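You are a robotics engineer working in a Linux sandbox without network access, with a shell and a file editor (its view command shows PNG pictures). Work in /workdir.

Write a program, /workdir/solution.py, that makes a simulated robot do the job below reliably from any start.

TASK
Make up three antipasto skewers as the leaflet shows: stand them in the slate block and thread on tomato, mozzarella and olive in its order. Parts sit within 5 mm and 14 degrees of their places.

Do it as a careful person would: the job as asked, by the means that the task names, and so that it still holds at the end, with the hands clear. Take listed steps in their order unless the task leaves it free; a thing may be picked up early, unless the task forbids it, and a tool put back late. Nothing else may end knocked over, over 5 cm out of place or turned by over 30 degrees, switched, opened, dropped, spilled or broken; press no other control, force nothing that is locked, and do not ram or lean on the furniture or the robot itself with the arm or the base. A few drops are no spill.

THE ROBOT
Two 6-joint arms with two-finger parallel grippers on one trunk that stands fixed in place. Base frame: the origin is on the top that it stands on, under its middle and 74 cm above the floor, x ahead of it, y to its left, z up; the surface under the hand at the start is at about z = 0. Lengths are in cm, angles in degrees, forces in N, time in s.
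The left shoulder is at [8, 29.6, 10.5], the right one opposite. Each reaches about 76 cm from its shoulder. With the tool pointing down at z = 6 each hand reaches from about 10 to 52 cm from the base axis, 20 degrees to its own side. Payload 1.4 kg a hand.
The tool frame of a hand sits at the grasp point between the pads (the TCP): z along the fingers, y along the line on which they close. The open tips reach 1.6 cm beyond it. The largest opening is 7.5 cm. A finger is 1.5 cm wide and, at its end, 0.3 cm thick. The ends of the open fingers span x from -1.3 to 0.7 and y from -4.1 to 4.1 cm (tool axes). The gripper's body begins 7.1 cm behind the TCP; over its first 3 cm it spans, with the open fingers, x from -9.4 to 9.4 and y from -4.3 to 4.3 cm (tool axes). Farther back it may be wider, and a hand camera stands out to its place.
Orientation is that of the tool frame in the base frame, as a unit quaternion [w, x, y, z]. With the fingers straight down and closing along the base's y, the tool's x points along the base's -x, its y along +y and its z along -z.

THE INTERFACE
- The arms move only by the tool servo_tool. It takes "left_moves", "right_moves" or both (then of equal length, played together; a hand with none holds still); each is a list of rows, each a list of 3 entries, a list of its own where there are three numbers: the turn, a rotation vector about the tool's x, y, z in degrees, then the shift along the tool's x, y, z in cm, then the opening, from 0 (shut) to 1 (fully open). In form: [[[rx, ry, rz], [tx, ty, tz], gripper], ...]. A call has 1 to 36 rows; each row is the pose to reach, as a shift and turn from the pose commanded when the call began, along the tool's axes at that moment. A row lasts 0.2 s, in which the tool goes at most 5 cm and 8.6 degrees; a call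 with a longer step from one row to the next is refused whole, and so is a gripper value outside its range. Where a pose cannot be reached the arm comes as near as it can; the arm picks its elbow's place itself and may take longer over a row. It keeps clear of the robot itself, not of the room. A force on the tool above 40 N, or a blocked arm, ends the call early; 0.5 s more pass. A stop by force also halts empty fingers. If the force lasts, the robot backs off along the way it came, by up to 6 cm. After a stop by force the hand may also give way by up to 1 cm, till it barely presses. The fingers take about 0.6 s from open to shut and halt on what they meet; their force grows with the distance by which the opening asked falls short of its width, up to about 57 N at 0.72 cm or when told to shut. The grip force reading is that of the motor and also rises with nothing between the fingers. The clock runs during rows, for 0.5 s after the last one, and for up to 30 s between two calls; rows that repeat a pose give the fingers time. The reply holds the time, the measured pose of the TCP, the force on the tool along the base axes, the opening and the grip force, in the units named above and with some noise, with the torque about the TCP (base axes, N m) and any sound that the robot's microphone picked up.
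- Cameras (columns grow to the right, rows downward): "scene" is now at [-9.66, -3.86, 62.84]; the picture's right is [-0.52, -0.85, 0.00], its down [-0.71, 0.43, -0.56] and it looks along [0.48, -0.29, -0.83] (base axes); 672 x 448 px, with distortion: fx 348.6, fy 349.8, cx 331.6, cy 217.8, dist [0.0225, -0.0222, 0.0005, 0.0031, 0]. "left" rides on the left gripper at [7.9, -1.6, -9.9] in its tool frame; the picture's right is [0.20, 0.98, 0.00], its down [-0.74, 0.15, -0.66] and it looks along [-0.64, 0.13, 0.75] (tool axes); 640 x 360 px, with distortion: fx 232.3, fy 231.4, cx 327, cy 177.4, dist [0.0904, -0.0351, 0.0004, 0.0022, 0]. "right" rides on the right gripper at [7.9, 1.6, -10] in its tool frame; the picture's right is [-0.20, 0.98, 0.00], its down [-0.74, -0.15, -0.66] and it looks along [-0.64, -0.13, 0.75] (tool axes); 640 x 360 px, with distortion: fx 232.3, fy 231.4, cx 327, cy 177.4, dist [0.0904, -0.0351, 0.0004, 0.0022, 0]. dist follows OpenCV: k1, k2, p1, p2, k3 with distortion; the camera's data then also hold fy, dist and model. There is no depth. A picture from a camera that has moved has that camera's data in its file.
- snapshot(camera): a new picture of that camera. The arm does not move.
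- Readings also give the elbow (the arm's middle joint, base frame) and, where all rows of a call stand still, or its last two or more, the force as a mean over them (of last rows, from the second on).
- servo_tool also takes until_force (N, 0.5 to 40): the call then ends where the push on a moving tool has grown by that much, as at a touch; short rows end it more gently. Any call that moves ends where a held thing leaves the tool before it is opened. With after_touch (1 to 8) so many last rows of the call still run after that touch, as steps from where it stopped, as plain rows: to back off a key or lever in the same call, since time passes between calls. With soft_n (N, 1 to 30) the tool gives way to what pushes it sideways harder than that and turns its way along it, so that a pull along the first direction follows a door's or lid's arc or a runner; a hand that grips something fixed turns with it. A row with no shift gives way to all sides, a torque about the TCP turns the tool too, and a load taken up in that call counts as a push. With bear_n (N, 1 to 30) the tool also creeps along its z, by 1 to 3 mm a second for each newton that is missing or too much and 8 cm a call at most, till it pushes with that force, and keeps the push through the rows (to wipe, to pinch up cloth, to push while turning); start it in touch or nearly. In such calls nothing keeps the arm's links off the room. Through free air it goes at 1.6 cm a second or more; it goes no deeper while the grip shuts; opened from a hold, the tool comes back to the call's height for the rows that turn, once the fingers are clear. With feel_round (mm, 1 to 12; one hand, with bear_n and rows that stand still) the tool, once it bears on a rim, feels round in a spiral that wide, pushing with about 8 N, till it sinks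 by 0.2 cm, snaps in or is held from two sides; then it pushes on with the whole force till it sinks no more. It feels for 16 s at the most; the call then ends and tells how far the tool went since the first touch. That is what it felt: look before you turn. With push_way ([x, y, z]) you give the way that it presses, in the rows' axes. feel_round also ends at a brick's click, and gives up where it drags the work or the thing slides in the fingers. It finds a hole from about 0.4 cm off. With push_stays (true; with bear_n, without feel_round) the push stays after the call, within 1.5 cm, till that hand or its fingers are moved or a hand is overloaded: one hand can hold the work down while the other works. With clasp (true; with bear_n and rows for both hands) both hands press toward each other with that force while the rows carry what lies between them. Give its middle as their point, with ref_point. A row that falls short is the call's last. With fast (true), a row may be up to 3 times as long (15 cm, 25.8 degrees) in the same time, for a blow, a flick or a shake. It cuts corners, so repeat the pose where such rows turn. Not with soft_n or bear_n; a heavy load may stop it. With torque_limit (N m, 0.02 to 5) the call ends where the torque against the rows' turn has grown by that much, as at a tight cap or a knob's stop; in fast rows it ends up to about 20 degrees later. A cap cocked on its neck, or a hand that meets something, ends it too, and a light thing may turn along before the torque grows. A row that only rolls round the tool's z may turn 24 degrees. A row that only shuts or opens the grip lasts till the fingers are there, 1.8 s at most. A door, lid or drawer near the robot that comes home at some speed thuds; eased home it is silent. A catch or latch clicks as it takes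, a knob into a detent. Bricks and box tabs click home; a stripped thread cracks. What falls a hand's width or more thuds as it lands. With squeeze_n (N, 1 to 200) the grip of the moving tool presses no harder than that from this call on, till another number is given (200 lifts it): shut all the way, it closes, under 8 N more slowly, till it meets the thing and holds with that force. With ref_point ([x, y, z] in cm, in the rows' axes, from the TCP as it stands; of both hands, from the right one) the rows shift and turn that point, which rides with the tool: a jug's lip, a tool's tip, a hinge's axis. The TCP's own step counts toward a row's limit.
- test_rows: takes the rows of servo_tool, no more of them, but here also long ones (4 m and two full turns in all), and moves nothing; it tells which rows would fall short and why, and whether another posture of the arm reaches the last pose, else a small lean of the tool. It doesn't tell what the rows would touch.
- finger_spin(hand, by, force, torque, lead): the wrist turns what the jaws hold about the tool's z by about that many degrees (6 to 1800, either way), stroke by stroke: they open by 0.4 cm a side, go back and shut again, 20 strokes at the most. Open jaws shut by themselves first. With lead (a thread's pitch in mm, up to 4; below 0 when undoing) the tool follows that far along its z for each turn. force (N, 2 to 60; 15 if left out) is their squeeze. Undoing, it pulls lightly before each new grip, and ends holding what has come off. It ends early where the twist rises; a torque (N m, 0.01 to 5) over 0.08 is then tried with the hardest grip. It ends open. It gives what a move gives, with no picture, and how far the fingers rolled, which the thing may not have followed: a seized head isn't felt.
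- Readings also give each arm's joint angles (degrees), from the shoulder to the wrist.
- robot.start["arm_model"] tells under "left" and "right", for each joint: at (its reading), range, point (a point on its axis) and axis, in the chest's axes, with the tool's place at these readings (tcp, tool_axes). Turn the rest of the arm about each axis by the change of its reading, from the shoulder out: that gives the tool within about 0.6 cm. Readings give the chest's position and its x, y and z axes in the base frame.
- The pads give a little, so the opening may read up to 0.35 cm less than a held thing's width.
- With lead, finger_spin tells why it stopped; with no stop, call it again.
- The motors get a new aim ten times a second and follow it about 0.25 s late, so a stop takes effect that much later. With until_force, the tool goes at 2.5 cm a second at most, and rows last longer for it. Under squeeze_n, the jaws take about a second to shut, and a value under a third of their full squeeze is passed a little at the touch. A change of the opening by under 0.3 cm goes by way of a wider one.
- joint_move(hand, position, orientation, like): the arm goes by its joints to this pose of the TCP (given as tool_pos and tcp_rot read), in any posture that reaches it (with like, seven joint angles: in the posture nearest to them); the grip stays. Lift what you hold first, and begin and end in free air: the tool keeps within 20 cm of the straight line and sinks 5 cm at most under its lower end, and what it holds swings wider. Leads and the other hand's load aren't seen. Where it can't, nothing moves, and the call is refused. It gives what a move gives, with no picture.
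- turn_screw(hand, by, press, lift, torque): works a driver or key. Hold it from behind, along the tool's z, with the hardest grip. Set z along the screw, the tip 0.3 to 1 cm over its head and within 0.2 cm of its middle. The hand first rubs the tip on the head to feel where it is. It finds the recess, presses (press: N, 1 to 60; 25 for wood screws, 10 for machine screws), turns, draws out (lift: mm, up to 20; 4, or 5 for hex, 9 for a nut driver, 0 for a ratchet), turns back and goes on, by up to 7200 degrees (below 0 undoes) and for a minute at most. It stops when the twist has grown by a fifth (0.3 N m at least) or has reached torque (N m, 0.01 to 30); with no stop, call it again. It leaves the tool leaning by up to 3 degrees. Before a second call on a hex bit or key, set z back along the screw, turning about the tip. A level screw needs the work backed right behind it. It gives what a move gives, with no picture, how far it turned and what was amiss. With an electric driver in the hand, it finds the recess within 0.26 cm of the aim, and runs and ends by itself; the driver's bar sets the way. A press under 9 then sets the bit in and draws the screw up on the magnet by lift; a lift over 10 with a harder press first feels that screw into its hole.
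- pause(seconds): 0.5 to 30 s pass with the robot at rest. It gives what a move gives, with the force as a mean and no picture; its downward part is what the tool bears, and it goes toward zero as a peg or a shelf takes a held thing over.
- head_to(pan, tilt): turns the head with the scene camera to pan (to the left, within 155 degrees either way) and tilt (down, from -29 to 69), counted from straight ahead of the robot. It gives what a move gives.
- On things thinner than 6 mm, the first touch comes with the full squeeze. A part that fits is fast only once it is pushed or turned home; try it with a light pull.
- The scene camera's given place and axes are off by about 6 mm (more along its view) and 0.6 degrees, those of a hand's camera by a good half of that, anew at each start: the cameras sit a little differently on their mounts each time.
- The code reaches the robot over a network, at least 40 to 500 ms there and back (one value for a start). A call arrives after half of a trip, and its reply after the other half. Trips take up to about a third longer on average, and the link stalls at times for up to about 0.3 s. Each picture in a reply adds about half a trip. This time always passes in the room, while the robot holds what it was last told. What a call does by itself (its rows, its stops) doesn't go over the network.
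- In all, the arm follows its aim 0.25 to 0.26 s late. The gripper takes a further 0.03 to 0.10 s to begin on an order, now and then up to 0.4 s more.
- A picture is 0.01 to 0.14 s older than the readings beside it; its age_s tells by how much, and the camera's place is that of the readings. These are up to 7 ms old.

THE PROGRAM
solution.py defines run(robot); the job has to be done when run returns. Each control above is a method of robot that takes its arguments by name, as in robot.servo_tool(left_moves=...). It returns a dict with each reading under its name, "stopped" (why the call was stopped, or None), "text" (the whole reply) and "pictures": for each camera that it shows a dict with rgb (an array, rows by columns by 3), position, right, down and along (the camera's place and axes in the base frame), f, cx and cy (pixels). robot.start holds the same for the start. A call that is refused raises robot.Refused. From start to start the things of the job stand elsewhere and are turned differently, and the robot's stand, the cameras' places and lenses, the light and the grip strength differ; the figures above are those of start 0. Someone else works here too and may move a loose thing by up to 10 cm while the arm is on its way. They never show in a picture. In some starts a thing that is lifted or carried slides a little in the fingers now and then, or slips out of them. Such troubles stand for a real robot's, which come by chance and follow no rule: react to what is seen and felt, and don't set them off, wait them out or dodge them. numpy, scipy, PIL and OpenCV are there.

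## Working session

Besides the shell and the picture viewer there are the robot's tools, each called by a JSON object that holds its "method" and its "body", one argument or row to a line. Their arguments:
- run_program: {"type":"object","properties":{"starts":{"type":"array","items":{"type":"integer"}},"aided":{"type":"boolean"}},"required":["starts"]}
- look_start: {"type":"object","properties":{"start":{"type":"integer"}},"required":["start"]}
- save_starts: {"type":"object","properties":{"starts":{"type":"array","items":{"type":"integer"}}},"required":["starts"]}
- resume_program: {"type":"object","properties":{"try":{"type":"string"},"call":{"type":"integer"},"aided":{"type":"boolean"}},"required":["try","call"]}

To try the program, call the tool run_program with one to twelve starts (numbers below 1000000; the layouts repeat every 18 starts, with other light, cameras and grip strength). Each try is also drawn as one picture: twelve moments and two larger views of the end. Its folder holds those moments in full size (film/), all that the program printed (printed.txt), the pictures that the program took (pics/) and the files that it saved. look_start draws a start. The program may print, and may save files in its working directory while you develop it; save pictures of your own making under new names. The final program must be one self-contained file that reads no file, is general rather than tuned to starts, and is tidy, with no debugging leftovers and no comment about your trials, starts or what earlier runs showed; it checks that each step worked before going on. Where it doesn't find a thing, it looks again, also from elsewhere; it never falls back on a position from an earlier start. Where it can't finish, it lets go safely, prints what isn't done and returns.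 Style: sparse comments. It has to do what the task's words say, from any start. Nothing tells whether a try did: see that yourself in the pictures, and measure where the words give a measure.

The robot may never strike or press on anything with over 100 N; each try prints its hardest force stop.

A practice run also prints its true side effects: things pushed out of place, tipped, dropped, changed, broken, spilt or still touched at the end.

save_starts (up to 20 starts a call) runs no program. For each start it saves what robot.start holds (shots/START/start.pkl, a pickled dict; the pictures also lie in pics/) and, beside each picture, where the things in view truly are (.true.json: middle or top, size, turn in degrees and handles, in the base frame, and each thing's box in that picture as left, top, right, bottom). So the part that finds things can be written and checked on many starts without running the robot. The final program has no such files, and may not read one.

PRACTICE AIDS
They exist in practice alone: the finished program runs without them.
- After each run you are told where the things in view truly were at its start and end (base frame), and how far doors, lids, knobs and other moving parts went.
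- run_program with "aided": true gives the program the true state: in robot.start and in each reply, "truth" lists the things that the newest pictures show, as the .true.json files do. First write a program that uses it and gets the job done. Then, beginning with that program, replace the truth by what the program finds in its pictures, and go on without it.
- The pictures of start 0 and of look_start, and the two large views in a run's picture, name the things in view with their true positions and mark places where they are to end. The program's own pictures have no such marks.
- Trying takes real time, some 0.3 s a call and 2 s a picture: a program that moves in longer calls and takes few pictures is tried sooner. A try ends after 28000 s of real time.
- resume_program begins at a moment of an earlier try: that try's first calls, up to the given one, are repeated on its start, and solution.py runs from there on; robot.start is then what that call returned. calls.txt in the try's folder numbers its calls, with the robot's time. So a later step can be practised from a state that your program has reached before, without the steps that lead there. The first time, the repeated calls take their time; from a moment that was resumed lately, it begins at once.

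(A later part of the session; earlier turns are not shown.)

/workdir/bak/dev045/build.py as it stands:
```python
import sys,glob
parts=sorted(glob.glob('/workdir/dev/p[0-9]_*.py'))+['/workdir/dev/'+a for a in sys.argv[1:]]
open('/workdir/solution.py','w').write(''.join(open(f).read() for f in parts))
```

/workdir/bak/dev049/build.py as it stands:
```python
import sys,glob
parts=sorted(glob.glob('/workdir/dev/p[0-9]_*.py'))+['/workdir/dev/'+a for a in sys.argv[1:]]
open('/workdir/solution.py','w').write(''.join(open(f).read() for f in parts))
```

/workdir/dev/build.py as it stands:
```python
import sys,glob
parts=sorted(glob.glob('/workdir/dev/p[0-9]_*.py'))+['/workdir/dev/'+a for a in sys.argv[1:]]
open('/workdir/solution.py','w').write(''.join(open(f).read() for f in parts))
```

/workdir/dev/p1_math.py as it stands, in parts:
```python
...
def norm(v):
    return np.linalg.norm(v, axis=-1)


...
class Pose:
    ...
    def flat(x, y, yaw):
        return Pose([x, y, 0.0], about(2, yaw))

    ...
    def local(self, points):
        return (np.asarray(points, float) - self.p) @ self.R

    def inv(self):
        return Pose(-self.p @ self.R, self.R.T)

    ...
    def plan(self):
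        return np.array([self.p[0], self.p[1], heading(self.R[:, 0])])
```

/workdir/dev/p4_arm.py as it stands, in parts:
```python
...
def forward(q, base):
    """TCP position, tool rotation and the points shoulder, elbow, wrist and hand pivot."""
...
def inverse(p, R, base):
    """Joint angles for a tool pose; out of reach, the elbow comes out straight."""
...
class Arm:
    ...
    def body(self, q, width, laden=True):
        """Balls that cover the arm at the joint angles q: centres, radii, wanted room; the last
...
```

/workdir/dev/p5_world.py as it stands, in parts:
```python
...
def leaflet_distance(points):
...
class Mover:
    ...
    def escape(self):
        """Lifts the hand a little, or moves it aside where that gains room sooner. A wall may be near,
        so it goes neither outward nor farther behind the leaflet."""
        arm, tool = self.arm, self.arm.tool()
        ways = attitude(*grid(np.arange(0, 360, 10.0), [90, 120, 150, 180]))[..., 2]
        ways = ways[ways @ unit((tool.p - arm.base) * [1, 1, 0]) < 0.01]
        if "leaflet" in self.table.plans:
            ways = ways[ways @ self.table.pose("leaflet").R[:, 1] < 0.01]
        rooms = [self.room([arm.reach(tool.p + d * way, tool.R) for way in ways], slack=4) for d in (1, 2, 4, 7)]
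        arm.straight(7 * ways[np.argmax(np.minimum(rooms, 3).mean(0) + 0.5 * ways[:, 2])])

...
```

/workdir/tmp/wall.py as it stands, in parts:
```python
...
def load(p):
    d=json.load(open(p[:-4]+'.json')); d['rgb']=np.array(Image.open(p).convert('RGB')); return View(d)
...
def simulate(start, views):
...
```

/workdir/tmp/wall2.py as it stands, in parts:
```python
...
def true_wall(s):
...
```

```bash
cd /workdir; cat > tmp/wall3.py <<'E'
import sys; sys.path.insert(0,'tmp')
from wall2 import *
np.set_printoptions(precision=1,suppress=True,linewidth=200)
for s in map(int,sys.argv[1:]):
    W,d,rel,sc,T=true_wall(s)
    run=[r for r in sorted(glob.glob('runs/*_start%d'%s))][-1]
    views=[load(run+'/pics/%03d_scene.png'%k) for k in (2,4,6)]
    table,views,paths=simulate(pickle.load(open('shots/%d/start.pkl'%s,'rb')),views)
    lf=T['leaflet']; TL=Pose.flat(*lf['centre'][:2],W.plan()[2]+rel)
    for arm,P,n in paths:
        c,r,_,_=arm.body(P,7.5)
        gap=(-W.local(c)[...,1]-r).min(1)
        L=(leaflet_distance(TL.local(c))-r)
        if L.min()>3: continue
        print(s,arm.side,'escape',forward(P[n-1],arm.base)[0]-forward(P[0],arm.base)[0],n)
        print('  wall',gap[:14]); print('  leaf',L.min(1)[:14]); print('  ball',L.argmin(1)[:14]-L.shape[1]); print('  hand',L[:,:-9].min(1)[:14])
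E
python3 tmp/wall3.py 219 223 225 229 230 251; sed -i 's/R\[:, 1\] < 0.01\]/R[:, 1] < 0.25]/' dev/p5_world.py;  python3 tmp/wall3.py 219 223 225 229 230 251
```

```text
219 left escape [-5.2  3.   3.5] 6
  wall [ 5.9  6.2  6.5  6.8  7.1  7.4  8.6 10.  11.5 13.3 15.1 17.1 17.1]
  leaf [-1.4 -0.7 -0.   0.5  1.2  2.   2.8  4.3  7.6 10.8 13.4 15.7 15.7]
  ball [-52 -54 -42 -56 -58 -58 -48 -48 -58 -66 -90 -94 -94]
  hand [-1.4 -0.7 -0.   0.5  1.2  2.   2.8  4.3  7.6 10.8 13.4 15.7 15.7]
223 right escape [2.7 2.3 6. ] 6
  wall [16.8 17.5 18.2 18.9 19.8 20.5 20.9 21.3 21.8 22.3 22.8 23.2 23.7 24.2]
  leaf [ 0.   1.2  2.4  3.4  3.9  4.6  4.9  5.9  7.2  8.5  9.8 10.9 12.  12.7]
  ball [-14 -14 -14 -92 -92 -92 -92 -92 -92 -92 -92 -92 -92  -1]
  hand [ 0.   1.2  2.4  3.4  3.9  4.6  4.9  5.9  7.2  8.5  9.8 10.9 12.  12.9]
225 left escape [-4.6  3.9  3.5] 6
  wall [ 6.   6.1  6.2  6.3  6.4  6.6  7.9  9.4 11.1 12.9 14.8 16.9 16.9]
  leaf [ 2.   3.   3.9  4.7  5.6  6.7  7.8  9.9 13.1 15.9 18.8 21.  21. ]
  ball [-58 -58 -48 -48 -48 -48 -48 -48 -58 -58 -58 -94 -94]
  hand [ 2.   3.   3.9  4.7  5.6  6.7  7.8  9.9 13.1 15.9 18.8 21.  21. ]
229 left escape [-3.4 -0.6  6.1] 6
  wall [ 6.   6.8  7.6  8.3  9.1  9.7 11.  12.4 13.9 15.4 16.9 18.4 18.4]
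  leaf [ 1.   2.7  4.5  5.9  7.5  9.  12.3 15.6 18.  20.3 22.6 24.8 24.8]
  ball [-35 -35 -35 -34 -34 -34 -34 -90 -94 -94 -94 -94 -94]
  hand [ 1.   2.7  4.5  5.9  7.5  9.  12.3 15.6 18.  20.3 22.6 24.8 24.8]
230 left escape [-5.2  3.   3.5] 6
  wall [ 6.2  6.6  6.9  7.3  7.6  8.1  9.3 10.6 12.1 13.7 15.4 17.2 17.2]
  leaf [-0.7  0.1  0.9  1.5  2.4  3.1  4.1  6.6  9.7 12.7 15.  17.  17. ]
  ball [-54 -56 -56 -58 -46 -48 -48 -48 -58 -66 -86 -90 -90]
  hand [-0.7  0.1  0.9  1.5  2.4  3.1  4.1  6.6  9.7 12.7 15.  17.  17. ]
251 right escape [-6.  -3.5 -0. ] 6
  wall [ 6.   6.3  6.7  7.1  7.4  7.8  8.5  9.5 10.7 12.  13.6 15.3 17.2 17.2]
  leaf [-2.  -2.1 -1.7 -1.4 -0.7 -0.   0.5  1.1  2.1  4.6  7.4  9.5 11.7 11.7]
  ball [-49 -49 -37 -51 -53 -55 -55 -57 -57 -57 -73 -89 -89 -89]
  hand [-2.  -2.1 -1.7 -1.4 -0.7 -0.   0.5  1.1  2.1  4.6  7.4  9.5 11.7 11.7]
219 left escape [-3.9  4.7  3.5] 6
  wall [ 5.9  5.7  5.6  5.5  5.4  5.3  6.5  7.8  9.3 10.9 12.7 14.5 16.5 16.5]
  leaf [-1.4 -0.3  0.5  1.5  2.5  3.5  4.1  4.8  6.5  9.3 12.  14.  16.  16. ]
  ball [-52 -40 -54 -56 -56 -58 -58 -48 -58 -58 -74 -90 -90 -90]
  hand [-1.4 -0.3  0.5  1.5  2.5  3.5  4.1  4.8  6.5  9.3 12.  14.  16.  16. ]
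223 right escape [2.7 2.3 6. ] 6
  wall [16.8 17.5 18.2 18.9 19.8 20.5 20.9 21.3 21.8 22.3 22.8 23.2 23.7 24.2]
  leaf [ 0.   1.2  2.4  3.4  3.9  4.6  4.9  5.9  7.2  8.5  9.8 10.9 12.  12.7]
  ball [-14 -14 -14 -92 -92 -92 -92 -92 -92 -92 -92 -92 -92  -1]
  hand [ 0.   1.2  2.4  3.4  3.9  4.6  4.9  5.9  7.2  8.5  9.8 10.9 12.  12.9]
225 left escape [-3.   5.3  3.5] 6
  wall [ 6.   5.7  5.4  5.   4.8  4.7  5.9  7.4  9.  10.7 12.5 14.4 16.3 16.3]
  leaf [ 2.   3.2  4.4  5.5  6.6  7.8  8.5  9.6 12.  14.6 17.1 19.5 21.4 21.4]
  ball [-58 -58 -46 -46 -48 -48 -48 -48 -48 -58 -58 -66 -90 -90]
  hand [ 2.   3.2  4.4  5.5  6.6  7.8  8.5  9.6 12.  14.6 17.1 19.5 21.4 21.4]
229 left escape [-3.4 -0.6  6.1] 6
  wall [ 6.   6.8  7.6  8.3  9.1  9.7 11.  12.4 13.9 15.4 16.9 18.4 18.4]
  leaf [ 1.   2.7  4.5  5.9  7.5  9.  12.3 15.6 18.  20.3 22.6 24.8 24.8]
  ball [-35 -35 -35 -34 -34 -34 -34 -90 -94 -94 -94 -94 -94]
  hand [ 1.   2.7  4.5  5.9  7.5  9.  12.3 15.6 18.  20.3 22.6 24.8 24.8]
230 left escape [-3.9  4.7  3.5] 6
  wall [ 6.2  6.2  6.1  6.1  6.1  6.   7.4  9.  10.7 12.5 14.5 16.5 16.5]
  leaf [-0.7  0.5  1.4  2.5  3.5  4.6  5.3  6.7  9.9 13.  15.3 17.3 17.3]
  ball [-54 -56 -56 -58 -58 -58 -48 -48 -58 -66 -90 -90 -90]
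  hand [-0.7  0.5  1.4  2.5  3.5  4.6  5.3  6.7  9.9 13.  15.3 17.3 17.3]
251 right escape [-3.9 -4.7  3.5] 6
  wall [ 6.   5.9  5.8  5.7  5.6  5.5  6.6  7.9  9.4 11.1 12.8 14.7 16.6 16.6]
  leaf [-2.  -1.5 -1.1 -0.6  0.5  1.4  2.   2.6  3.2  5.6  8.1 10.  12.  12. ]
  ball [-49 -49 -49 -49 -49 -51 -53 -55 -57 -65 -79 -89 -93 -93]
  hand [-2.  -1.5 -1.1 -0.6  0.5  1.4  2.   2.6  3.2  5.6  8.1 10.  12.  12. ]
```

```bash
cd /workdir; sed -i 's/so it goes neither outward nor farther behind the leaflet/so it goes neither outward nor much farther behind the leaflet/' dev/p5_world.py; cat > tmp/wall4.py <<'E'
import sys; sys.path.insert(0,'tmp')
import wall2
from wall2 import *
np.set_printoptions(precision=1,suppress=True,linewidth=200)
def alltruth(s):
    T={}
    for q in sorted(glob.glob('shots/*')):
        k=int(q.split('/')[1])
        if k%18!=s%18: continue
        for c in('scene','left','right'):
            t=json.load(open(q+'/pics/000_%s.true.json'%c)); t=t['things'] if isinstance(t,dict) else t
            for x in t: T.setdefault(x['name'],x)
    for q in glob.glob('runs/*/truths.pkl'):
        k=int(q.split('start')[1].split('/')[0])
        if k%18!=s%18: continue
        for n,t in pickle.load(open(q,'rb'))[:9]:
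            for x in (t or []): T.setdefault(x['name'],x)
    return T
wall2.truth=alltruth
def cyl(c,x):
    d=norm(c[...,:2]-x['centre'][:2])-max(x['size'][:2])/2; h=c[...,2]-x['foot_top_z'][1]
    return np.hypot(np.maximum(d,0),np.maximum(h,0))+np.minimum(np.maximum(d,h),0)
for s in map(int,sys.argv[1:]):
    W,d,rel,sc,T=true_wall(s)
    run=[r for r in sorted(glob.glob('runs/04[5-7]*_start%d'%s))][-1]
    views=[load(run+'/pics/%03d_scene.png'%k) for k in (2,4,6)]
    start=pickle.load(open('shots/%d/start.pkl'%s,'rb'))
    table,views,paths=simulate(start,views)
    oth={k:v for k,v in T.items() if any(w in k for w in('jar','tub','bottle'))}
    o='%d (%d) '%(s,s%18)
    for arm,P,n in paths:
        c,r,_,_=arm.body(P,7.5)
        o+=' | %s wall %.1f '%(arm.side[0],(-W.local(c)[...,1]-r).min())+' '.join('%s %.1f/%.1f'%(k.split()[-1][:3],(cyl(c,v)-r)[0].min(),(cyl(c,v)-r).min()) for k,v in oth.items() if (cyl(c,v)-r).min()<8)
        for out in (40,-70):
            c,r,_,_=arm.body(P[-1]+np.r_[out*np.sign(arm.base[1]),0,0,0,0,0],7.5); g=(-W.local(c)[...,1]-r).min()
            if g<10: o+=' [%d: %.1f]'%(out,g)
        js=sorted(glob.glob(run+'/pics/*_%s.json'%arm.side))
        if len(js)>5:
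            Q=[]
            for j in js:
                dd=json.load(open(j)); u,_,vt=np.linalg.svd(np.array([dd['right'],dd['down'],dd['along']]).T); t=Pose(dd['position'],u@vt)@arm.mount.inv(); Q.append(inverse(t.p,t.R,arm.base))
            c,r,_,_=arm.body(np.array(Q),5)
            o+=' WORK wall %.1f '%(-W.local(c)[...,1]-r).min()+' '.join('%s %.1f'%(k.split()[-1][:3],(cyl(c,v)-r).min()) for k,v in oth.items() if (cyl(c,v)-r).min()<15)
    print(o)
E
python3 tmp/wall4.py $(seq 216 233)
```

```text
216 (0)  | l wall 6.0 tub 3.7/3.7 | r wall 41.7  WORK wall 29.1 
217 (1)  | l wall 30.2  | r wall 30.0  WORK wall 28.4 tub 14.6
218 (2)  | l wall 6.4 tub 2.7/2.7 jar 2.1/2.1 | r wall 41.7  WORK wall 27.6 
219 (3)  | l wall 5.3 tub 3.1/3.1 jar 12.0/7.5 | r wall 41.7  WORK wall 32.7 
220 (4)  | l wall 30.3  | r wall 30.2  WORK wall 28.2 
221 (5)  | l wall 67.1  WORK wall 30.9  | r wall 6.4 bot 5.1/4.9
222 (6)  | l wall 66.3  WORK wall 31.9  | r wall 5.8 
223 (7)  | l wall 65.3  | r wall 16.8  WORK wall 16.7 
224 (8)  | l wall 6.4 tub 3.1/3.1 jar 2.3/2.3 | r wall 42.0  WORK wall 27.3 
225 (9)  | l wall 4.7 tub 3.9/3.9 jar 12.0/7.4 | r wall 42.0  WORK wall 30.2 
226 (10)  | l wall 6.4 tub 2.6/2.6 jar 2.1/2.1 | r wall 41.7  WORK wall 29.0 
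227 (11)  | l wall 6.5 tub 2.9/2.9 jar 6.7/6.7 | r wall 41.8  WORK wall 26.0 
228 (12)  | l wall 6.1 tub 3.2/3.2 | r wall 41.8  WORK wall 28.0 
229 (13)  | l wall 6.0 tub 5.7/5.7 | r wall 41.8  WORK wall 27.7 
230 (14)  | l wall 6.0 tub 5.0/5.0 jar 11.9/7.5 | r wall 41.6  WORK wall 31.3 Traceback (most recent call last):
  File "/workdir/tmp/wall4.py", line 24, in <module>
    W,d,rel,sc,T=true_wall(s)
                 ~~~~~~~~~^^^
  File "/workdir/tmp/wall2.py", line 10, in true_wall
    lf=T['leaflet']; ly=lf['yaw']
       ~^^^^^^^^^^^
KeyError: 'leaflet'
```

```bash
cd /workdir; python3 tmp/wall4.py 232 233; python3 dev/build.py xbase.py; cat tmp/sum.py
```

```text
232 (16)  | l wall 30.4  | r wall 30.3  WORK wall 29.0 
233 (17)  | l wall 66.5  WORK wall 31.2  | r wall 6.0 
import sys,glob,re
for d in sorted(glob.glob('/workdir/runs/%s_start*'%sys.argv[1]),key=lambda s:int(s.split('start')[1])):
    L=open(d+'/out.txt').read().split('\n')
    print('==',d.split('/')[-1],'placed',sum('PLACED' in l for l in L),[l for l in L if ' cpu ' in l], 'aligns',sum(' align ' in l for l in L))
    for i,l in enumerate(L):
        if re.search(r'SETBACK|after all|DROP|SLID|CALL|SOUND|touched|parking|Error|Setback:|PLACED.*False|MOVED|TURNED| test |NOT ',l): print('   ',l[:int(sys.argv[2]) if len(sys.argv)>2 else 170])
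```

{"method": "run_program", "body": {
  "starts": [233,251,269,287],
  "aided": true
}}

```text
start 233: the program ran to its end; ended at 1205 s after 652 calls; force stops 0; side effects: none; picture: runs/051_start233/film.png
truly, at the start (base frame, cm): buffet skewer middle [24.0, 14.8, 7.3], turned -135.0 degrees; cherry tomato middle [51.6, 45.3, 2.5], turned 145.0 degrees; mozzarella ball middle [66.1, 49.0, 1.3], turned -179.0 degrees; pitted olive middle [70.0, 43.0, 1.4], turned 32.0 degrees; buffet skewer middle [20.2, 11.0, 7.3], turned -135.0 degrees; pitted olive middle [36.1, 16.8, 1.4], turned 124.0 degrees; mozzarella ball middle [29.4, 34.9, 1.3], turned 166.0 degrees; cherry tomato middle [38.7, 48.5, 1.3], turned 114.0 degrees; buffet skewer middle [16.3, 7.1, 7.3], turned -135.0 degrees; cherry tomato middle [45.7, 18.0, 1.3], turned -120.0 degrees; mozzarella ball middle [38.1, 44.3, 1.4], turned -21.0 degrees; pitted olive middle [48.0, 41.4, 2.6], turned 142.0 degrees; leaflet middle [50.6, -2.2, 13.3], turned -147.0 degrees; balsamic bottle middle [25.4, -42.4, 11.8], turned -132.0 degrees; slate block middle [36.4, 27.2, 1.4], turned -135.0 degrees; beech board middle [55.2, 42.4, 0.6], turned -135.0 degrees
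truly, at the end (base frame, cm): buffet skewer middle [36.4, 27.3, 7.7], turned -98.0 degrees; cherry tomato middle [36.4, 27.3, 11.1], turned 170.0 degrees; mozzarella ball middle [41.8, 32.6, 8.5], turned 177.0 degrees; pitted olive middle [31.3, 21.9, 11.1], turned -5.0 degrees; buffet skewer middle [31.1, 21.9, 7.7], turned -99.0 degrees; pitted olive middle [33.6, 22.8, 3.8], turned 132.0 degrees; mozzarella ball middle [36.6, 27.3, 8.6], turned 148.0 degrees; cherry tomato middle [41.7, 32.6, 5.9], turned 77.0 degrees; buffet skewer middle [41.7, 32.6, 7.7], turned -63.0 degrees; cherry tomato middle [31.1, 21.9, 5.9], turned -129.0 degrees; mozzarella ball middle [31.3, 21.9, 8.5], turned -76.0 degrees; pitted olive middle [36.6, 27.3, 6.0], turned 122.0 degrees; balsamic bottle middle [25.4, -42.4, 11.8], turned -132.0 degrees; slate block middle [36.4, 27.2, 1.4], turned -135.0 degrees; leaflet middle [50.6, -2.2, 13.3], turned -147.0 degrees
Not done: there is no room to grasp the olive
  still missing: olive at hole 3

start 251: the program ran to its end; ended at 680 s after 441 calls; force stops 0; side effects: none; picture: runs/051_start251/film.png
truly, at the start (base frame, cm): buffet skewer middle [24.0, 14.8, 7.3], turned -135.0 degrees; cherry tomato middle [51.6, 45.3, 2.5], turned 145.0 degrees; mozzarella ball middle [66.1, 49.0, 1.3], turned -179.0 degrees; pitted olive middle [70.0, 43.0, 1.4], turned 32.0 degrees; buffet skewer middle [20.2, 11.0, 7.3], turned -135.0 degrees; pitted olive middle [36.1, 16.8, 1.4], turned 124.0 degrees; mozzarella ball middle [29.4, 34.9, 1.3], turned 166.0 degrees; cherry tomato middle [38.7, 48.5, 1.3], turned 114.0 degrees; buffet skewer middle [16.3, 7.1, 7.3], turned -135.0 degrees; cherry tomato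 middle [45.7, 18.0, 1.3], turned -120.0 degrees; mozzarella ball middle [38.0, 44.1, 1.4], turned 3.0 degrees; pitted olive middle [48.0, 41.4, 2.6], turned 142.0 degrees; leaflet middle [50.6, -2.2, 13.3], turned -147.0 degrees; slate block middle [36.4, 27.2, 1.4], turned -135.0 degrees; beech board middle [55.2, 42.4, 0.6], turned -135.0 degrees
truly, at the end (base frame, cm): buffet skewer middle [31.1, 22.0, 7.7], turned -111.0 degrees; cherry tomato middle [31.2, 22.0, 5.9], turned 109.0 degrees; mozzarella ball middle [41.9, 32.6, 8.5], turned -175.0 degrees; pitted olive middle [41.9, 32.6, 11.1], turned -10.0 degrees; buffet skewer middle [36.5, 27.2, 7.7], turned -88.0 degrees; pitted olive middle [36.4, 27.2, 6.0], turned 142.0 degrees; mozzarella ball middle [31.3, 22.0, 8.5], turned 137.0 degrees; cherry tomato middle [36.6, 27.3, 11.1], turned 80.0 degrees; buffet skewer middle [41.7, 32.6, 7.7], turned -64.0 degrees; cherry tomato middle [41.7, 32.6, 5.9], turned -109.0 degrees; mozzarella ball middle [36.5, 27.3, 8.6], turned 3.0 degrees; pitted olive middle [31.3, 21.9, 11.1], turned 108.0 degrees; balsamic bottle middle [25.4, -42.4, 11.8], turned -132.0 degrees; slate block middle [36.4, 27.2, 1.4], turned -135.0 degrees; leaflet middle [50.6, -2.2, 13.3], turned -147.0 degrees
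All three skewers are made up.

start 269: the program ran to its end; ended at 827 s after 448 calls; force stops 0; side effects: none; picture: runs/051_start269/film.png
truly, at the start (base frame, cm): buffet skewer middle [24.0, 14.8, 7.3], turned -135.0 degrees; cherry tomato middle [51.6, 45.3, 2.5], turned 145.0 degrees; mozzarella ball middle [66.1, 49.0, 1.3], turned -179.0 degrees; pitted olive middle [70.0, 43.0, 1.4], turned 32.0 degrees; buffet skewer middle [20.2, 11.0, 7.3], turned -135.0 degrees; pitted olive middle [36.1, 16.8, 1.4], turned 124.0 degrees; mozzarella ball middle [29.4, 34.9, 1.3], turned 166.0 degrees; cherry tomato middle [38.7, 48.5, 1.3], turned 114.0 degrees; buffet skewer middle [16.3, 7.1, 7.3], turned -135.0 degrees; cherry tomato middle [45.7, 18.0, 1.3], turned -120.0 degrees; mozzarella ball middle [38.1, 44.3, 1.4], turned -21.0 degrees; pitted olive middle [48.0, 41.4, 2.6], turned 142.0 degrees; leaflet middle [50.6, -2.2, 13.3], turned -147.0 degrees; slate block middle [36.4, 27.2, 1.4], turned -135.0 degrees; beech board middle [55.2, 42.4, 0.6], turned -135.0 degrees
truly, at the end (base frame, cm): buffet skewer middle [31.1, 22.0, 7.7], turned -111.0 degrees; cherry tomato middle [31.2, 21.9, 5.9], turned 109.0 degrees; mozzarella ball middle [41.9, 32.7, 8.5], turned -173.0 degrees; pitted olive middle [41.8, 32.7, 11.1], turned 8.0 degrees; buffet skewer middle [36.4, 27.2, 7.7], turned -86.0 degrees; pitted olive middle [36.5, 27.2, 6.0], turned 145.0 degrees; mozzarella ball middle [31.2, 22.1, 8.5], turned 136.0 degrees; cherry tomato middle [36.6, 27.3, 11.1], turned 79.0 degrees; buffet skewer middle [41.7, 32.6, 7.7], turned -63.0 degrees; cherry tomato middle [41.8, 32.6, 5.9], turned -103.0 degrees;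 mozzarella ball middle [36.5, 27.2, 8.6], turned -63.0 degrees; pitted olive middle [31.3, 21.9, 11.1], turned 109.0 degrees; balsamic bottle middle [25.4, -42.4, 11.8], turned -132.0 degrees; slate block middle [36.4, 27.2, 1.4], turned -135.0 degrees; leaflet middle [50.6, -2.2, 13.3], turned -147.0 degrees
All three skewers are made up.

start 287: the program ran to its end; ended at 656 s after 449 calls; force stops 0; side effects: none; picture: runs/051_start287/film.png
truly, at the start (base frame, cm): buffet skewer middle [24.0, 14.8, 7.3], turned -135.0 degrees; cherry tomato middle [51.6, 45.3, 2.5], turned 145.0 degrees; mozzarella ball middle [66.1, 49.0, 1.3], turned -179.0 degrees; pitted olive middle [70.0, 43.0, 1.4], turned 32.0 degrees; buffet skewer middle [20.2, 11.0, 7.3], turned -135.0 degrees; pitted olive middle [36.1, 16.8, 1.4], turned 124.0 degrees; mozzarella ball middle [29.4, 34.9, 1.3], turned 166.0 degrees; cherry tomato middle [38.7, 48.5, 1.3], turned 114.0 degrees; buffet skewer middle [16.3, 7.1, 7.3], turned -135.0 degrees; cherry tomato middle [45.7, 18.0, 1.3], turned -120.0 degrees; mozzarella ball middle [38.0, 44.1, 1.4], turned 3.0 degrees; pitted olive middle [48.0, 41.4, 2.6], turned 142.0 degrees; leaflet middle [50.6, -2.2, 13.3], turned -147.0 degrees; balsamic bottle middle [25.4, -42.4, 11.8], turned -132.0 degrees; slate block middle [36.4, 27.2, 1.4], turned -135.0 degrees; beech board middle [55.2, 42.4, 0.6], turned -135.0 degrees
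truly, at the end (base frame, cm): buffet skewer middle [31.1, 22.0, 7.7], turned -112.0 degrees; cherry tomato middle [31.2, 22.1, 5.9], turned 108.0 degrees; mozzarella ball middle [41.8, 32.6, 8.5], turned -174.0 degrees; pitted olive middle [41.9, 32.5, 11.1], turned 16.0 degrees; buffet skewer middle [36.4, 27.3, 7.7], turned -86.0 degrees; pitted olive middle [31.3, 21.9, 11.1], turned 131.0 degrees; mozzarella ball middle [31.3, 21.9, 8.5], turned 137.0 degrees; cherry tomato middle [36.5, 27.3, 11.1], turned 79.0 degrees; buffet skewer middle [41.7, 32.5, 7.7], turned -64.0 degrees; cherry tomato middle [41.8, 32.6, 5.9], turned -108.0 degrees; mozzarella ball middle [36.5, 27.4, 8.6], turned -83.0 degrees; pitted olive middle [36.5, 27.3, 6.0], turned 120.0 degrees; balsamic bottle middle [25.4, -42.4, 11.8], turned -132.0 degrees; slate block middle [36.4, 27.2, 1.4], turned -135.0 degrees; leaflet middle [50.6, -2.2, 13.3], turned -147.0 degrees
All three skewers are made up.
```

```bash
cd /workdir; python3 tmp/sum.py 051 200; cp bak/final045.py solution.py
```

```text
== 051_start233 placed 11 ['652 cpu 222.93163338300002 pictures 196'] aligns 21
    126 SETBACK the tomato is no longer where it was 
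    230 parking 4.39 [46.53 42.44  3.27] [ 0.04 -0.08  1.  ] [ 0.77 -0.   -0.64]
    304 SLID mozzarella 13 36 22 36 [ 0.46  0.03 -0.22] 0.0
    305 parking 5.33 [37.07 43.89  1.66] [0.01 0.   1.  ] [-0.65  0.   -0.76]
    353    CALL off [ 0.14 -0.    2.41] [-0.27  0.07 -5.51  4.61  0.66 -0.37] [-16.94  -4.09  99.16  70.38   2.15  -0.67] []
    354 touched 15.745000000000001 15.73193366431024 [-0.01  0.    0.01]
    375 SETBACK the olive did not stay in its place 
    419 parking 4.58 [37.64 44.38  1.8 ] [ 0.08 -0.16  0.98] [-0.7  -0.17 -0.69]
    455 SETBACK something is in the way of the tomato 
    500 SETBACK the olive is no longer where it was 
    514 SETBACK there is no room to grasp the olive 
    532 SETBACK the olive is no longer where it was 
    546 SETBACK there is no room to grasp the olive 
    560 SETBACK there is no room to grasp the olive 
    574 SETBACK there is no room to grasp the olive 
    588 SETBACK the olive is no longer where it was 
    602 SETBACK there is no room to grasp the olive 
    616 SETBACK there is no room to grasp the olive 
    649 SETBACK there is no room to grasp the olive 
    649 NOT DONE there is no room to grasp the olive
== 051_start251 placed 12 ['441 cpu 125.00282440299999 pictures 129'] aligns 19
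    247 parking 3.82 [54.8  33.69  2.85] [0.22 0.03 0.97] [-0.86 -0.14 -0.49]
    293 parking 4.13 [29.2  34.85  1.4 ] [-0.06 -0.05  1.  ] [-0.65 -0.01 -0.76]
    400 parking 4.82 [37.48 43.92  1.76] [ 0.1  -0.07  0.99] [-0.74 -0.11 -0.66]
== 051_start269 placed 12 ['448 cpu 134.64047033399999 pictures 132'] aligns 18
    170 SETBACK the tomato is no longer where it was 
    254 parking 4.49 [29.23 35.26  2.16] [ 0.04 -0.08  1.  ] [ 0.71 -0.   -0.7 ]
    306 SLID mozzarella 19 36 23 36 [ 0.17  0.11 -0.08] 0.0
    307 parking 4.82 [28.78 34.76  1.57] [0.01 0.   1.  ] [-0.65 -0.   -0.76]
    411 parking 4.48 [37.55 44.31  1.77] [ 0.07 -0.18  0.98] [-0.69 -0.19 -0.7 ]
== 051_start287 placed 12 ['449 cpu 129.20900631799998 pictures 136'] aligns 22
    238 parking 4.51 [29.56 35.37  2.07] [ 0.01 -0.09  1.  ] [ 0.71 -0.   -0.7 ]
    297 parking 4.14 [28.95 35.52  1.51] [0.08 0.05 1.  ] [-0.64 -0.   -0.76]
    406 parking 4.64 [37.54 43.9   2.  ] [ 0.06 -0.15  0.99] [-0.7  -0.16 -0.7 ]
```

```bash
cd /workdir; awk '$1>=316 && $1<=376' runs/051_start233/out.txt | grep -v "sight \|audit" | cut -c1-260; cat tmp/c1.py; cat tmp/v6.py
```

```text
316   grasp mozzarella [37.91 44.41  1.23] lean 20.0 pitch 20.0 yaw 0.0 2.15
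318 track mozzarella 25 25 True [ 0.  0. -0.] [37.93 44.42  1.23] 0.0 (array([37.9, 44.4,  1.3]), 0)
320 track mozzarella 23 23 True [ 0.  0. -0.] [37.94 44.44  1.24] 0.0 (array([37.9, 44.4,  1.3]), 0)
324   regard mozzarella 0.89 32 moved [ 0.11 -0.1  -0.09] depth -0.15 at [ 0.07 -0.1   0.69] 2.84
328   regard mozzarella 0.81 29 moved [0.01 0.01 0.02] depth 0.01 at [ 0.08 -0.09  0.71] 2.84
328 align [-0.01  0.07  0.02] ('TRUE off', array([0., 0., 2.]), 'err', array([ 0.01,  0.07, -0.03]), 0)
330   regard mozzarella 0.89 32 moved [0.   0.   0.01] depth 0.02 at [ 0.09 -0.09  0.72] 2.84
330 onto False -2.4967810061945173 (array([41.8, 32.6, 13.2]), 1)
331 lowered False 8.75493926694571
334 there mozzarella 24 0.96 True [0.07 0.11 0.12] (array([41.8, 32.6,  8.5]), 0)
334 PLACED mozzarella [7.5, 0, 8.33]
337 examine olive True [35.89 16.8   1.3 ] [-0.07  0.07  1.  ] 1.02 [0. 0. 1.] (array([36.1, 16.8,  1.4]), 0)
338   grasp olive [35.89 16.8   1.3 ] lean 15.0 pitch 15.0 yaw 0.0 2.14
340       searched slate 58 57 [ 0. -0.  0.]
340 track olive 19 21 True [-0.12  0.05  0.14] [35.75 16.49  1.23] 0.0 (array([36.1, 16.8,  1.4]), 0)
342 track olive 21 21 True [ 0.14 -0.02 -0.1 ] [35.72 16.5   1.25] 0.0 (array([36.1, 16.8,  1.4]), 0)
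346   regard olive 0.86 31 moved [ 0.19 -0.03 -0.18] depth -0.26 at [ 0.09 -0.06  0.59] 2.15
350   regard olive 0.81 29 moved [-0.01 -0.03 -0.03] depth -0.04 at [ 0.08 -0.09  0.56] 2.15
350 align [-0.22 -0.27 -0.11] ('TRUE off', array([0.14, 0.33, 2.  ]), 'err', array([-0.31, -0.64, -0.07]), 1)
352   regard olive 0.86 31 moved [ 0.01 -0.   -0.01] depth -0.02 at [ 0.09 -0.1   0.56] 2.15
352 align [-0.02 -0.08  0.01] ('TRUE off', array([0.3 , 0.56, 2.1 ]), 'err', array([-0.31, -0.64, -0.04]), 2)
353    CALL off [ 0.14 -0.    2.41] [-0.27  0.07 -5.51  4.61  0.66 -0.37] [-16.94  -4.09  99.16  70.38   2.15  -0.67] []
354   regard olive 0.78 28 moved [-0.    0.01 -0.01] depth -0.02 at [ 0.08 -0.09  0.55] 2.15
354 onto True -0.013066335689760677 (array([31.9, 22.3, 15.8]), 2)
354 touched 15.745000000000001 15.73193366431024 [-0.01  0.    0.01]
357   regard olive 0.83 30 moved [ 0.01 -0.01  0.01] depth -0.02 at [ 0.1  -0.1   0.54] 2.15
360   regard olive 0.86 31 moved [-0.    0.01 -0.  ] depth -0.02 at [ 0.1  -0.09  0.54] 2.15
360 align [ 0.03 -0.01  0.02] ('TRUE off', array([0.58, 0.71, 2.1 ]), 'err', array([-0.55, -0.72, -0.03]), 2)
362   regard olive 0.89 32 moved [-0.    0.01 -0.  ] depth 0.02 at [ 0.1  -0.08  0.54] 2.15
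362 onto False -2.3270331227899774 (array([31.9, 22.6, 13.4]), 2)
363 lowered False 11.1036902548412
366 there olive 2 0.1 False [0.03 0.09 0.  ] (array([33.6, 22.8,  3.8]), 94)
369 there olive 0 0.0 False [0. 0. 0.] (array([33.6, 22.8,  3.8]), 94)
372       searched slate 85 85 [ 0. -0. -0.]
372 there olive 2 0.1 False [-0.15  0.05 -0.12] (array([33.6, 22.8,  3.8]), 94)
375 there olive 0 0.0 False [0. 0. 0.] (array([33.6, 22.8,  3.8]), 94)
375 SETBACK the olive did not stay in its place 
from lib import *
# crops of kept views: run:n,... W,H,scale,cols
ims=[];W,H,sc,cols=map(int,sys.argv[2].split(','))
for a in sys.argv[1].split(','):
    run,n=a.split(':'); run=run.replace('/','_start')
    for k in kept(run):
        if k['n']==int(n):
            v=keptview(run,k); p=Piece(k['kind'],k['point'],k['axis'],on=k.get('on')); uv=v.project(p.edges(v.pose.p)[0])
            o=np.clip(uv.mean(0)-[W/2,H/2],0,v.size-[W,H]).astype(int)
            im=cv2.resize(bgr(v,False)[o[1]:o[1]+H,o[0]:o[0]+W],None,fx=sc,fy=sc,interpolation=cv2.INTER_CUBIC)
            draw(im,uv[v.shows(uv)],(0,255,0),sc,o); draw(im,uv[~v.shows(uv)],(255,0,0),sc,o)
            cv2.putText(im,'%s:%s'%(run[9:],n),(4,16),0,.5,(0,255,255),1); ims.append(im)
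tile(ims,cols,'tmp/a.png')
from lib import *
# run:n,run:n ... [scale] [cols]  whole shots
ims=[]
for a in sys.argv[1].split(','):
    run,n=a.split(':'); run=run.replace('/','_start'); n=int(n)
    T=pickle.load(open(f'/workdir/runs/{run}/truths.pkl','rb')); calls=[n for n,_ in T]
    i=int(np.argmin(np.abs(np.array(calls)-n))); name=shotnames(run)[i]
    K=[k for k in kept(run) if k['shot']==i+1]
    v=keptview(run,K[0]) if K else View(loadpic(run,name)); im=cv2.resize(bgr(v),(640,360)) if not K else bgr(v)
    for k in K: draw(im,v.project(Piece(k['kind'],k['point'],k['axis'],on=k.get('on')).edges(v.pose.p)[0]))
    cv2.putText(im,'%s:%d'%(run[9:],calls[i]),(4,20),0,.7,(0,255,255),2); ims.append(im)
tile(ims,int(sys.argv[3]) if len(sys.argv)>3 else 2,'tmp/a.png',float(sys.argv[2]) if len(sys.argv)>2 else 1)
```

```bash
cd /workdir; cat dev/p6_eye.py; awk '$1>=376 && $1<=652' runs/051_start233/out.txt | grep -v "sight \|audit\|anchor\|regard" | cut -c1-230 | head -90
```

```text
# ---------------------------------------------------------------- measuring with the hand camera

class Eye:
    """Keeps the arm's calibration and the places of slate and holder up to date, picture by picture."""

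    MARKERS = ("slate", "holder")

    def __init__(self, arm, table):
        self.arm, self.table = arm, table
        self.n = len(CAL_SPREAD)
        self.cov = np.diag(np.r_[CAL_SPREAD, np.zeros(6)] ** 2)
        self.cov[self.n:, self.n:] = np.kron([[1, 0.8], [0.8, 1]], 0.8 ** 2 * np.eye(3))
        # Whatever the joints' errors are, the read position is about right in the middle of the work.
        slate = table.pose("slate").p
        q = arm.solve(slate + 10 * UP, attitude(heading(slate - arm.base), 15))
        mix = np.eye(self.n + 6)
        moved = np.array([arm.tool(q, arm.cal + e).p for e in np.eye(self.n)[OFFSETS]])
        mix[SHIFT, OFFSETS] = (arm.tool(q).p - moved).T
        self.cov = mix @ self.cov @ mix.T
        self.locked = set()

    def span(self, name):
        k = self.n + 3 * self.MARKERS.index(name)
        return slice(k, k + 3)

    def forgetting(self, span, spread):
        cov = self.cov.copy()
        cov[span, :] = cov[:, span] = 0
        cov[span, span] = np.diag(np.square(spread))
        return cov

    def loosened(self, cov, by):
        return cov + np.diag(by ** 2 * (np.arange(len(cov)) < OFFSETS.stop))

    def camera(self, x):
        return self.arm.tool(cal=x[:self.n]) @ self.arm.eye(x[:self.n])

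    def state(self):
        return np.concatenate([self.arm.cal] + [self.table.plans[name] for name in self.MARKERS])

    def fit(self, view, name, cov, start=None):
        mean = self.state()
        points, tangents = edges_of(name, (mean if start is None else start)[self.span(name)], view)

        def outline(x):
            pose = Pose.flat(*x[self.span(name)])
            return view.at(self.camera(x)).outline(pose(points), tangents @ pose.R.T)

        return Fit(view, outline, mean, cov, (5, 3, 2, 2) if start is None else (8, 6, 4, 3, 2, 2), start)

    def rough(self, view, name, plan, cov):
        """The state that brings a marker to where the view shows it."""
        corners = box_corners(*np.outer([-0.5, 0.5], BLOCKS[name]) + [0, 0, BLOCKS[name][2] / 2])[1::2]
        uv, x, root = view.project(Pose.flat(*plan)(corners)), self.state(), np.linalg.cholesky(cov)

        def misses(e):
            y = x + root @ e
            return np.r_[e, (view.at(self.camera(y)).project(Pose.flat(*y[self.span(name)])(corners)) - uv).ravel() / 4]

        return x + root @ least_squares(misses, np.zeros(len(x)), max_nfev=6).x

    def search(self, view, name, cov):
        """Fits of a marker from where its colour shows."""
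        old = self.table.plans[name]
        plan, score = find_block([view], BLOCKS[name], COLOURS[name], norm(GRID - old[:2]) < 14 + BLOCKS[name][0] / 2)
        if score <= 0.25:
            return
        yaw = old[2] + wrap(plan[2] - old[2], 180)
        for slide in ((0, 0), (-1.5, 0), (1.5, 0), (0, -1), (0, 1), (-3, 0), (3, 0), (-5, 0), (5, 0)):
            fit = self.fit(view, name, cov, self.rough(view, name, np.r_[Pose.flat(*plan)([*slide, 0])[:2], yaw], cov))
            if fit.surprise < 5 and fit.count > 30:
                yield fit

    def sight(self, view, name):
        """Corrects the state by a marker. Tells whether it matched, or None if too little of it shows."""
        view.pose = self.camera(self.state())
        fit = first = self.fit(view, name, self.cov)
        if fit.seen > 30 and fit.share < 0.88:
            for other in self.search(view, name, self.loosened(self.cov, 0.3)):
                fit = max(fit, other, key=lambda f: f.merit)
                if fit.share > 0.88:
                    break
            note("      searched", name, fit.seen, fit.count, fit.x[self.span(name)] - self.table.plans[name])
        if fit.seen > 30 and fit.share < 0.7:
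            # That the marker itself was moved is believed only on a much better match.
            fits = self.search(view, name, self.forgetting(self.span(name), [5, 5, 15]))
            fit = next((f for f in fits if f.share > 0.9 and f.merit > max(70, 1.5 * fit.merit)), fit)
            note("      MOVED", name, fit.seen, fit.count, fit.x[self.span(name)] - self.table.plans[name]) if fit.share > 0.9 else None
        note("    sight", name, fit.seen, fit.count, round(fit.surprise, 1)) if fit.seen else None
        if fit.count >= (10 if name in self.locked else 60) and fit.share > 0.78 and fit.surprise < 7:
            self.arm.cal, self.cov = fit.x[:self.n], (fit.cov + fit.cov.T) / 2
            self.locked.add(name)
            for each in self.MARKERS:
                self.table.place(each, fit.x[self.span(each)])
            return True
        return False if first.seen >= 14 else None

    def look(self, held=None):
        arm = self.arm
        arm.cal[BACKLASH] = 0
        self.cov = self.loosened(self.forgetting(BACKLASH, CAL_SPREAD[BACKLASH]), 0.02)
        view = arm.look()
        things = self.table.pieces + ([held.seen_from(arm.tool().inv())] if held else [])
        clear = view.without(rods_of(things))
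        view.sighted = {name: self.sight(clear, name) for name in self.MARKERS}
        view.pose = self.camera(self.state())
        return view
387 there olive 0 0.0 False [0. 0. 0.] (array([33.6, 22.8,  3.8]), 94)
390 there olive 0 0.0 False [0. 0. 0.] (array([33.6, 22.8,  3.8]), 94)
393 there olive 3 0.14 False [0.03 0.31 0.23] (array([36.6, 27.3,  6. ]), 0)
396 there olive 0 0.0 False [0. 0. 0.] (array([33.6, 22.8,  3.8]), 94)
399 examine olive True [69.74 42.83  1.5 ] [-0.05  0.06  1.  ] 0.5 [0. 0. 1.] (array([70. , 43. ,  1.4]), 0)
402 examine olive True [69.74 42.83  1.5 ] [ 0.04 -1.   -0.06] 0.59 [-0.  0.  1.] (array([70. , 43. ,  1.4]), 0)
405 examine olive True [69.74 42.83  1.5 ] [-0.96 -0.21 -0.17] 0.23 [-0. -0.  1.] (array([70. , 43. ,  1.4]), 0)
408 examine olive True [70.04 42.41  1.6 ] [-0.03  0.08  1.  ] 0.57 [0. 0. 1.] (array([70. , 43. ,  1.4]), 0)
409   grasp olive [70.04 42.41  1.6 ] lean 44.0 pitch 44.0 yaw 10.0 2.14
411 track olive 20 21 True [-0.02  0.39 -0.08] [70.02 42.8   1.52] 0.0 (array([70. , 43. ,  1.4]), 0)
413 track olive 18 21 True [0.11 0.09 0.03] [70.04 42.86  1.4 ] 0.0 (array([70. , 43. ,  1.4]), 0)
419 parking 4.58 [37.64 44.38  1.8 ] [ 0.08 -0.16  0.98] [-0.7  -0.17 -0.69]
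429 examine olive True [38.29 45.03  1.33] [-0.06 -0.02  1.  ] 1.28 [ 0. -0.  1.] (array([38.3, 45. ,  1.4]), 0)
430   grasp olive [38.29 45.03  1.33] lean 20.0 pitch 20.0 yaw 0.0 2.15
432 track olive 20 21 True [ 0.19  0.12 -0.12] [38.36 45.1   1.35] 0.0 (array([38.3, 45. ,  1.4]), 0)
434 track olive 20 21 True [ 0.15  0.08 -0.07] [38.26 45.02  1.4 ] 0.0 (array([38.3, 45. ,  1.4]), 0)
443 align [0.03 0.03 0.02] ('TRUE off', array([0.2 , 0.04, 2.  ]), 'err', array([-0.18, -0.01,  0.06]), 1)
445 onto False -2.3263261819938865 (array([31.4, 21.9, 13.3]), 1)
446 lowered False 11.147058141549357
449 there olive 19 0.9 True [ 0.22 -0.    0.13] (array([31.3, 21.9, 11.1]), 0)
449 PLACED olive [-7.5, 0, 10.925]
452 examine tomato True [59.7  44.6   2.46] [-0.04  0.05  1.  ] 1.09 [-0. -0.  1.] (array([59.7, 44.6,  2.5]), 0)
453   grasp tomato [59.7  44.6   2.46] lean 25.0 pitch 25.0 yaw 0.0 2.05
455 track tomato 25 25 True [ 0.05  0.01 -0.03] [59.81 44.52  2.4 ] 0.0 (array([59.7, 44.6,  2.5]), 0)
455 SETBACK something is in the way of the tomato 
470 examine tomato True [59.74 44.65  2.45] [-0.02  0.04  1.  ] 0.96 [-0.  0.  1.] (array([59.7, 44.6,  2.5]), 0)
471   grasp tomato [59.74 44.65  2.45] lean 30.0 pitch 30.0 yaw -40.0 1.78
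473 track tomato 23 23 True [ 0.08 -0.03 -0.04] [59.81 44.51  2.37] 0.0 (array([59.7, 44.6,  2.5]), 0)
475 track tomato 23 23 True [ 0.05 -0.25 -0.1 ] [59.86 44.26  2.39] 0.0 (array([59.7, 44.6,  2.5]), 0)
486 align [0.09 0.01 0.05] ('TRUE off', array([-0. , -0.1,  2.1]), 'err', array([ 0.09,  0.1 , -0.06]), 1)
488 align [ 0.03  0.04 -0.05] ('TRUE off', array([-0.1,  0. ,  2. ]), 'err', array([ 0.13,  0.04, -0.06]), 1)
490 onto False -2.374518956529567 (array([36.4, 27.3, 13.4]), 1)
491 lowered False 11.313406452997178
494 there tomato 22 0.96 True [0.13 0.15 0.05] (array([36.4, 27.3, 11.1]), 0)
494 PLACED tomato [0.0, 0, 10.98]
497 track olive 1 19 False [-0.22 -0.31  0.12] [35.3  21.69  1.3 ] 0.0 (array([33.6, 22.8,  3.8]), 94)
500 track olive 0 21 False [0.   0.   0.16] [35.52 22.    1.34] 0.0 (array([33.6, 22.8,  3.8]), 94)
500 SETBACK the olive is no longer where it was 
514 examine olive True [33.45 22.76  3.83] [-0.06  0.4   0.91] 0.2 [0.74 0.67 0.  ] (array([33.6, 22.8,  3.8]), 94)
514 SETBACK there is no room to grasp the olive 
528 track olive 0 25 False [0.   0.   2.79] [35.72 22.36  4.04] 0.0 (array([33.6, 22.8,  3.8]), 94)
532 track olive 1 20 False [ 0.07 -0.03  2.8 ] [35.79 22.33  4.06] 0.0 (array([33.6, 22.8,  3.8]), 94)
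532 SETBACK the olive is no longer where it was 
546 examine olive True [33.46 22.77  3.84] [-0.06  0.33  0.94] 0.18 [ 0.7   0.71 -0.  ] (array([33.6, 22.8,  3.8]), 94)
546 SETBACK there is no room to grasp the olive 
560 examine olive True [33.45 22.77  3.83] [-0.    0.37  0.93] 0.23 [0.69 0.72 0.  ] (array([33.6, 22.8,  3.8]), 94)
560 SETBACK there is no room to grasp the olive 
574 examine olive True [33.46 22.77  3.81] [-0.02  0.39  0.92] 0.21 [ 0.72  0.7  -0.  ] (array([33.6, 22.8,  3.8]), 94)
574 SETBACK there is no room to grasp the olive 
588 track olive 4 29 False [-0.07  0.3   2.84] [35.7  22.61  4.09] 0.0 (array([33.6, 22.8,  3.8]), 94)
588 SETBACK the olive is no longer where it was 
602 examine olive True [33.46 22.77  3.85] [-0.01  0.33  0.94] 0.18 [ 0.71  0.71 -0.  ] (array([33.6, 22.8,  3.8]), 94)
602 SETBACK there is no room to grasp the olive 
616 examine olive True [33.46 22.75  3.81] [-0.03  0.37  0.93] 0.17 [ 0.71  0.7  -0.  ] (array([33.6, 22.8,  3.8]), 94)
616 SETBACK there is no room to grasp the olive 
630 track olive 4 26 False [-0.27  0.27  0.18] [35.32 22.19  1.35] 0.0 (array([33.6, 22.8,  3.8]), 94)
634 examine olive True [33.72 22.9   3.76] [0.18 0.55 0.82] 0.0 [ 0. -0.  1.] (array([33.6, 22.8,  3.8]), 94)
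638 track olive 0 0 False [0.   0.   0.29] [33.72 22.9   4.04] 0.0 (array([33.6, 22.8,  3.8]), 94)
638 examine olive False [33.72 22.9   3.76] [-0.01 -0.51  0.86] 0.0 [0. 0. 1.] (array([33.6, 22.8,  3.8]), 94)
642 track olive 0 0 False [0.   0.   0.29] [33.72 22.9   4.04] 0.0 (array([33.6, 22.8,  3.8]), 94)
642 examine olive False [33.72 22.9   3.76] [ 0.9  -0.11  0.43] 0.0 [0. 0. 1.] (array([33.6, 22.8,  3.8]), 94)
646 track olive 0 0 False [-0.03 -0.09 -0.36] [33.68 22.81  3.4 ] 0.0 (array([33.6, 22.8,  3.8]), 94)
646 examine olive False [33.72 22.9   3.76] [ 0.19 -0.12  0.97] 0.0 [0. 0. 1.] (array([33.6, 22.8,  3.8]), 94)
649 track olive 0 0 False [ 0.11 -0.07 -0.39] [33.83 22.83  3.37] 0.0 (array([33.6, 22.8,  3.8]), 94)
649 examine olive False [33.72 22.9   3.76] [ 0.19 -0.12  0.97] 0.0 [0. 0. 1.] (array([33.6, 22.8,  3.8]), 94)
649 guess True [ 0.96 -0.26 -0.  ]
649 SETBACK there is no room to grasp the olive 
649 NOT DONE there is no room to grasp the olive
652 cpu 222.93163338300002 pictures 196
```

```bash
cd /workdir; export PYTHONPATH=$PYTHONPATH:tmp; awk '$1>=326 && $1<=376' runs/051_start233/out.txt | grep  "sight \|audit\|searched\|MOVED" | cut -c1-200; python3 tmp/v6.py 051/233:337,051/233:340,051/233:342,051/233:346,051/233:350,051/233:360 1 2; cat tmp/lib.py
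```

```text
328     sight slate 20 18 0.4
330     sight slate 19 18 0.6
334     sight slate 37 36 0.7
337     sight slate 55 55 2.1
337       audit leaflet [ 0.1  -0.04] 0.1 slate [-0.13  0.04] -0.4 board [-0.29  0.01] -0.5 [1, 1, 2]
340       searched slate 58 57 [ 0. -0.  0.]
340     sight slate 58 57 2.5
340       audit leaflet [ 0.1  -0.04] 0.1 slate [-0.13  0.04] -0.4 board [-0.29  0.01] -0.5 [1, 1, 2]
342     sight slate 30 27 1.3
342       audit leaflet [ 0.1  -0.04] 0.1 slate [-0.13  0.04] -0.4 board [-0.29  0.01] -0.5 [1, 1, 2]
346     sight slate 25 23 0.4
350     sight slate 80 73 6.4
352     sight slate 76 70 4.3
354     sight slate 77 68 3.1
357     sight slate 75 67 3.7
360     sight slate 77 70 1.4
362     sight slate 80 77 1.3
366     sight slate 81 75 1.5
369     sight slate 83 75 3.9
372       searched slate 85 85 [ 0. -0. -0.]
372     sight slate 85 85 3.7
372     sight holder 15 15 0.4
375     sight slate 63 60 3.6
375     sight holder 49 49 0.5
import sys,os,json,pickle,glob,time; sys.path.insert(0,'/workdir/dev')
for f in sorted(glob.glob('/workdir/dev/p[0-9]_*.py')): exec(compile(open(f).read(),f,'exec'))
np.set_printoptions(precision=2, suppress=True, linewidth=170)
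class Fake:
    def __init__(s,n): s.start=pickle.load(open(f'/workdir/shots/{n}/start.pkl','rb'))
def things(s):
    T={}
    for c in ('scene','left','right'):
        for t in json.load(open(f'/workdir/shots/{s}/pics/000_{c}.true.json'))['things']: T[(t['name'],tuple(t['centre']))]=t
    return list(T.values())
def bgr(v,dim=True):
    im=v.rgb[:,:,::-1].astype(np.uint8).copy()
    if dim: im[v.hidden>0]=im[v.hidden>0]//2+np.array([60,0,0],np.uint8)
    return im
def tile(ims,cols,fn,sc=1):
    H=max(i.shape[0] for i in ims);W=max(i.shape[1] for i in ims)
    M=np.zeros((-(-len(ims)//cols)*H,cols*W,3),np.uint8)
    for k,i in enumerate(ims): M[k//cols*H:k//cols*H+i.shape[0],k%cols*W:k%cols*W+i.shape[1]]=i
    cv2.imwrite(fn,cv2.resize(M,None,fx=sc,fy=sc,interpolation=cv2.INTER_AREA if sc<1 else cv2.INTER_CUBIC))
def note(*a): pass
def loadpic(run,name):
    j=json.load(open(f'/workdir/runs/{run}/pics/{name}.json')); j['rgb']=cv2.imread(f'/workdir/runs/{run}/pics/{name}.png')[:,:,::-1]
    return j
def picnames(run,side): return sorted(os.path.basename(f)[:-4] for f in glob.glob(f'/workdir/runs/{run}/pics/*_{side}.png'))
class Replay:
    def __init__(s,run):
        s.run=run; n=int(run.split('start')[1]); s.num=n
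        s.start=pickle.load(open(f'/workdir/shots/{n}/start.pkl','rb'))
    def snapshot(s,camera): return {'pictures':{camera:loadpic(s.run,s.name)}}
def truetable(s):
    T={t['name']:t for t in things(s)}; table=Table()
    for n,k in(('slate','slate block'),('board','beech board'),('leaflet','leaflet')):
        if k in T: table.plans[n]=np.array([*T[k]['centre'][:2],T[k]['yaw']])
    sk=[t for t in things(s) if 'skewer' in t['name']]
    sg=1 if not sk else np.sign(table.pose('slate').local(sk[0]['centre'])[0])
    table.plans['holder']=np.r_[table.pose('slate')([23*sg,0,0])[:2],table.plans['slate'][2]]
    return table
def draw(im,uv,col=(0,255,0),sc=1,off=(0,0)):
    for u in uv:
        if np.all(np.abs(u)<5000): cv2.circle(im,tuple(((u-off+.5)*sc*16-8).round().astype(int)),10,col,-1,cv2.LINE_AA,4)
import functools
@functools.cache
def kept(run): return pickle.load(open(f'/workdir/runs/{run}/keep.pkl','rb'))
@functools.cache
def shotnames(run): return [n for n in sorted(picnames(run,'right')+picnames(run,'left')+picnames(run,'scene'),key=lambda n:int(n.split('_')[0])) if n[:4]!='000_']
def keptview(run,k):
    v=View(loadpic(run,shotnames(run)[k['shot']-1])); v.pose=Pose(*k['pose'])
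    if 'hidden' in k: v.hidden=np.unpackbits(k['hidden']).reshape(v.hidden.shape)*np.uint8(255)
    return v
```

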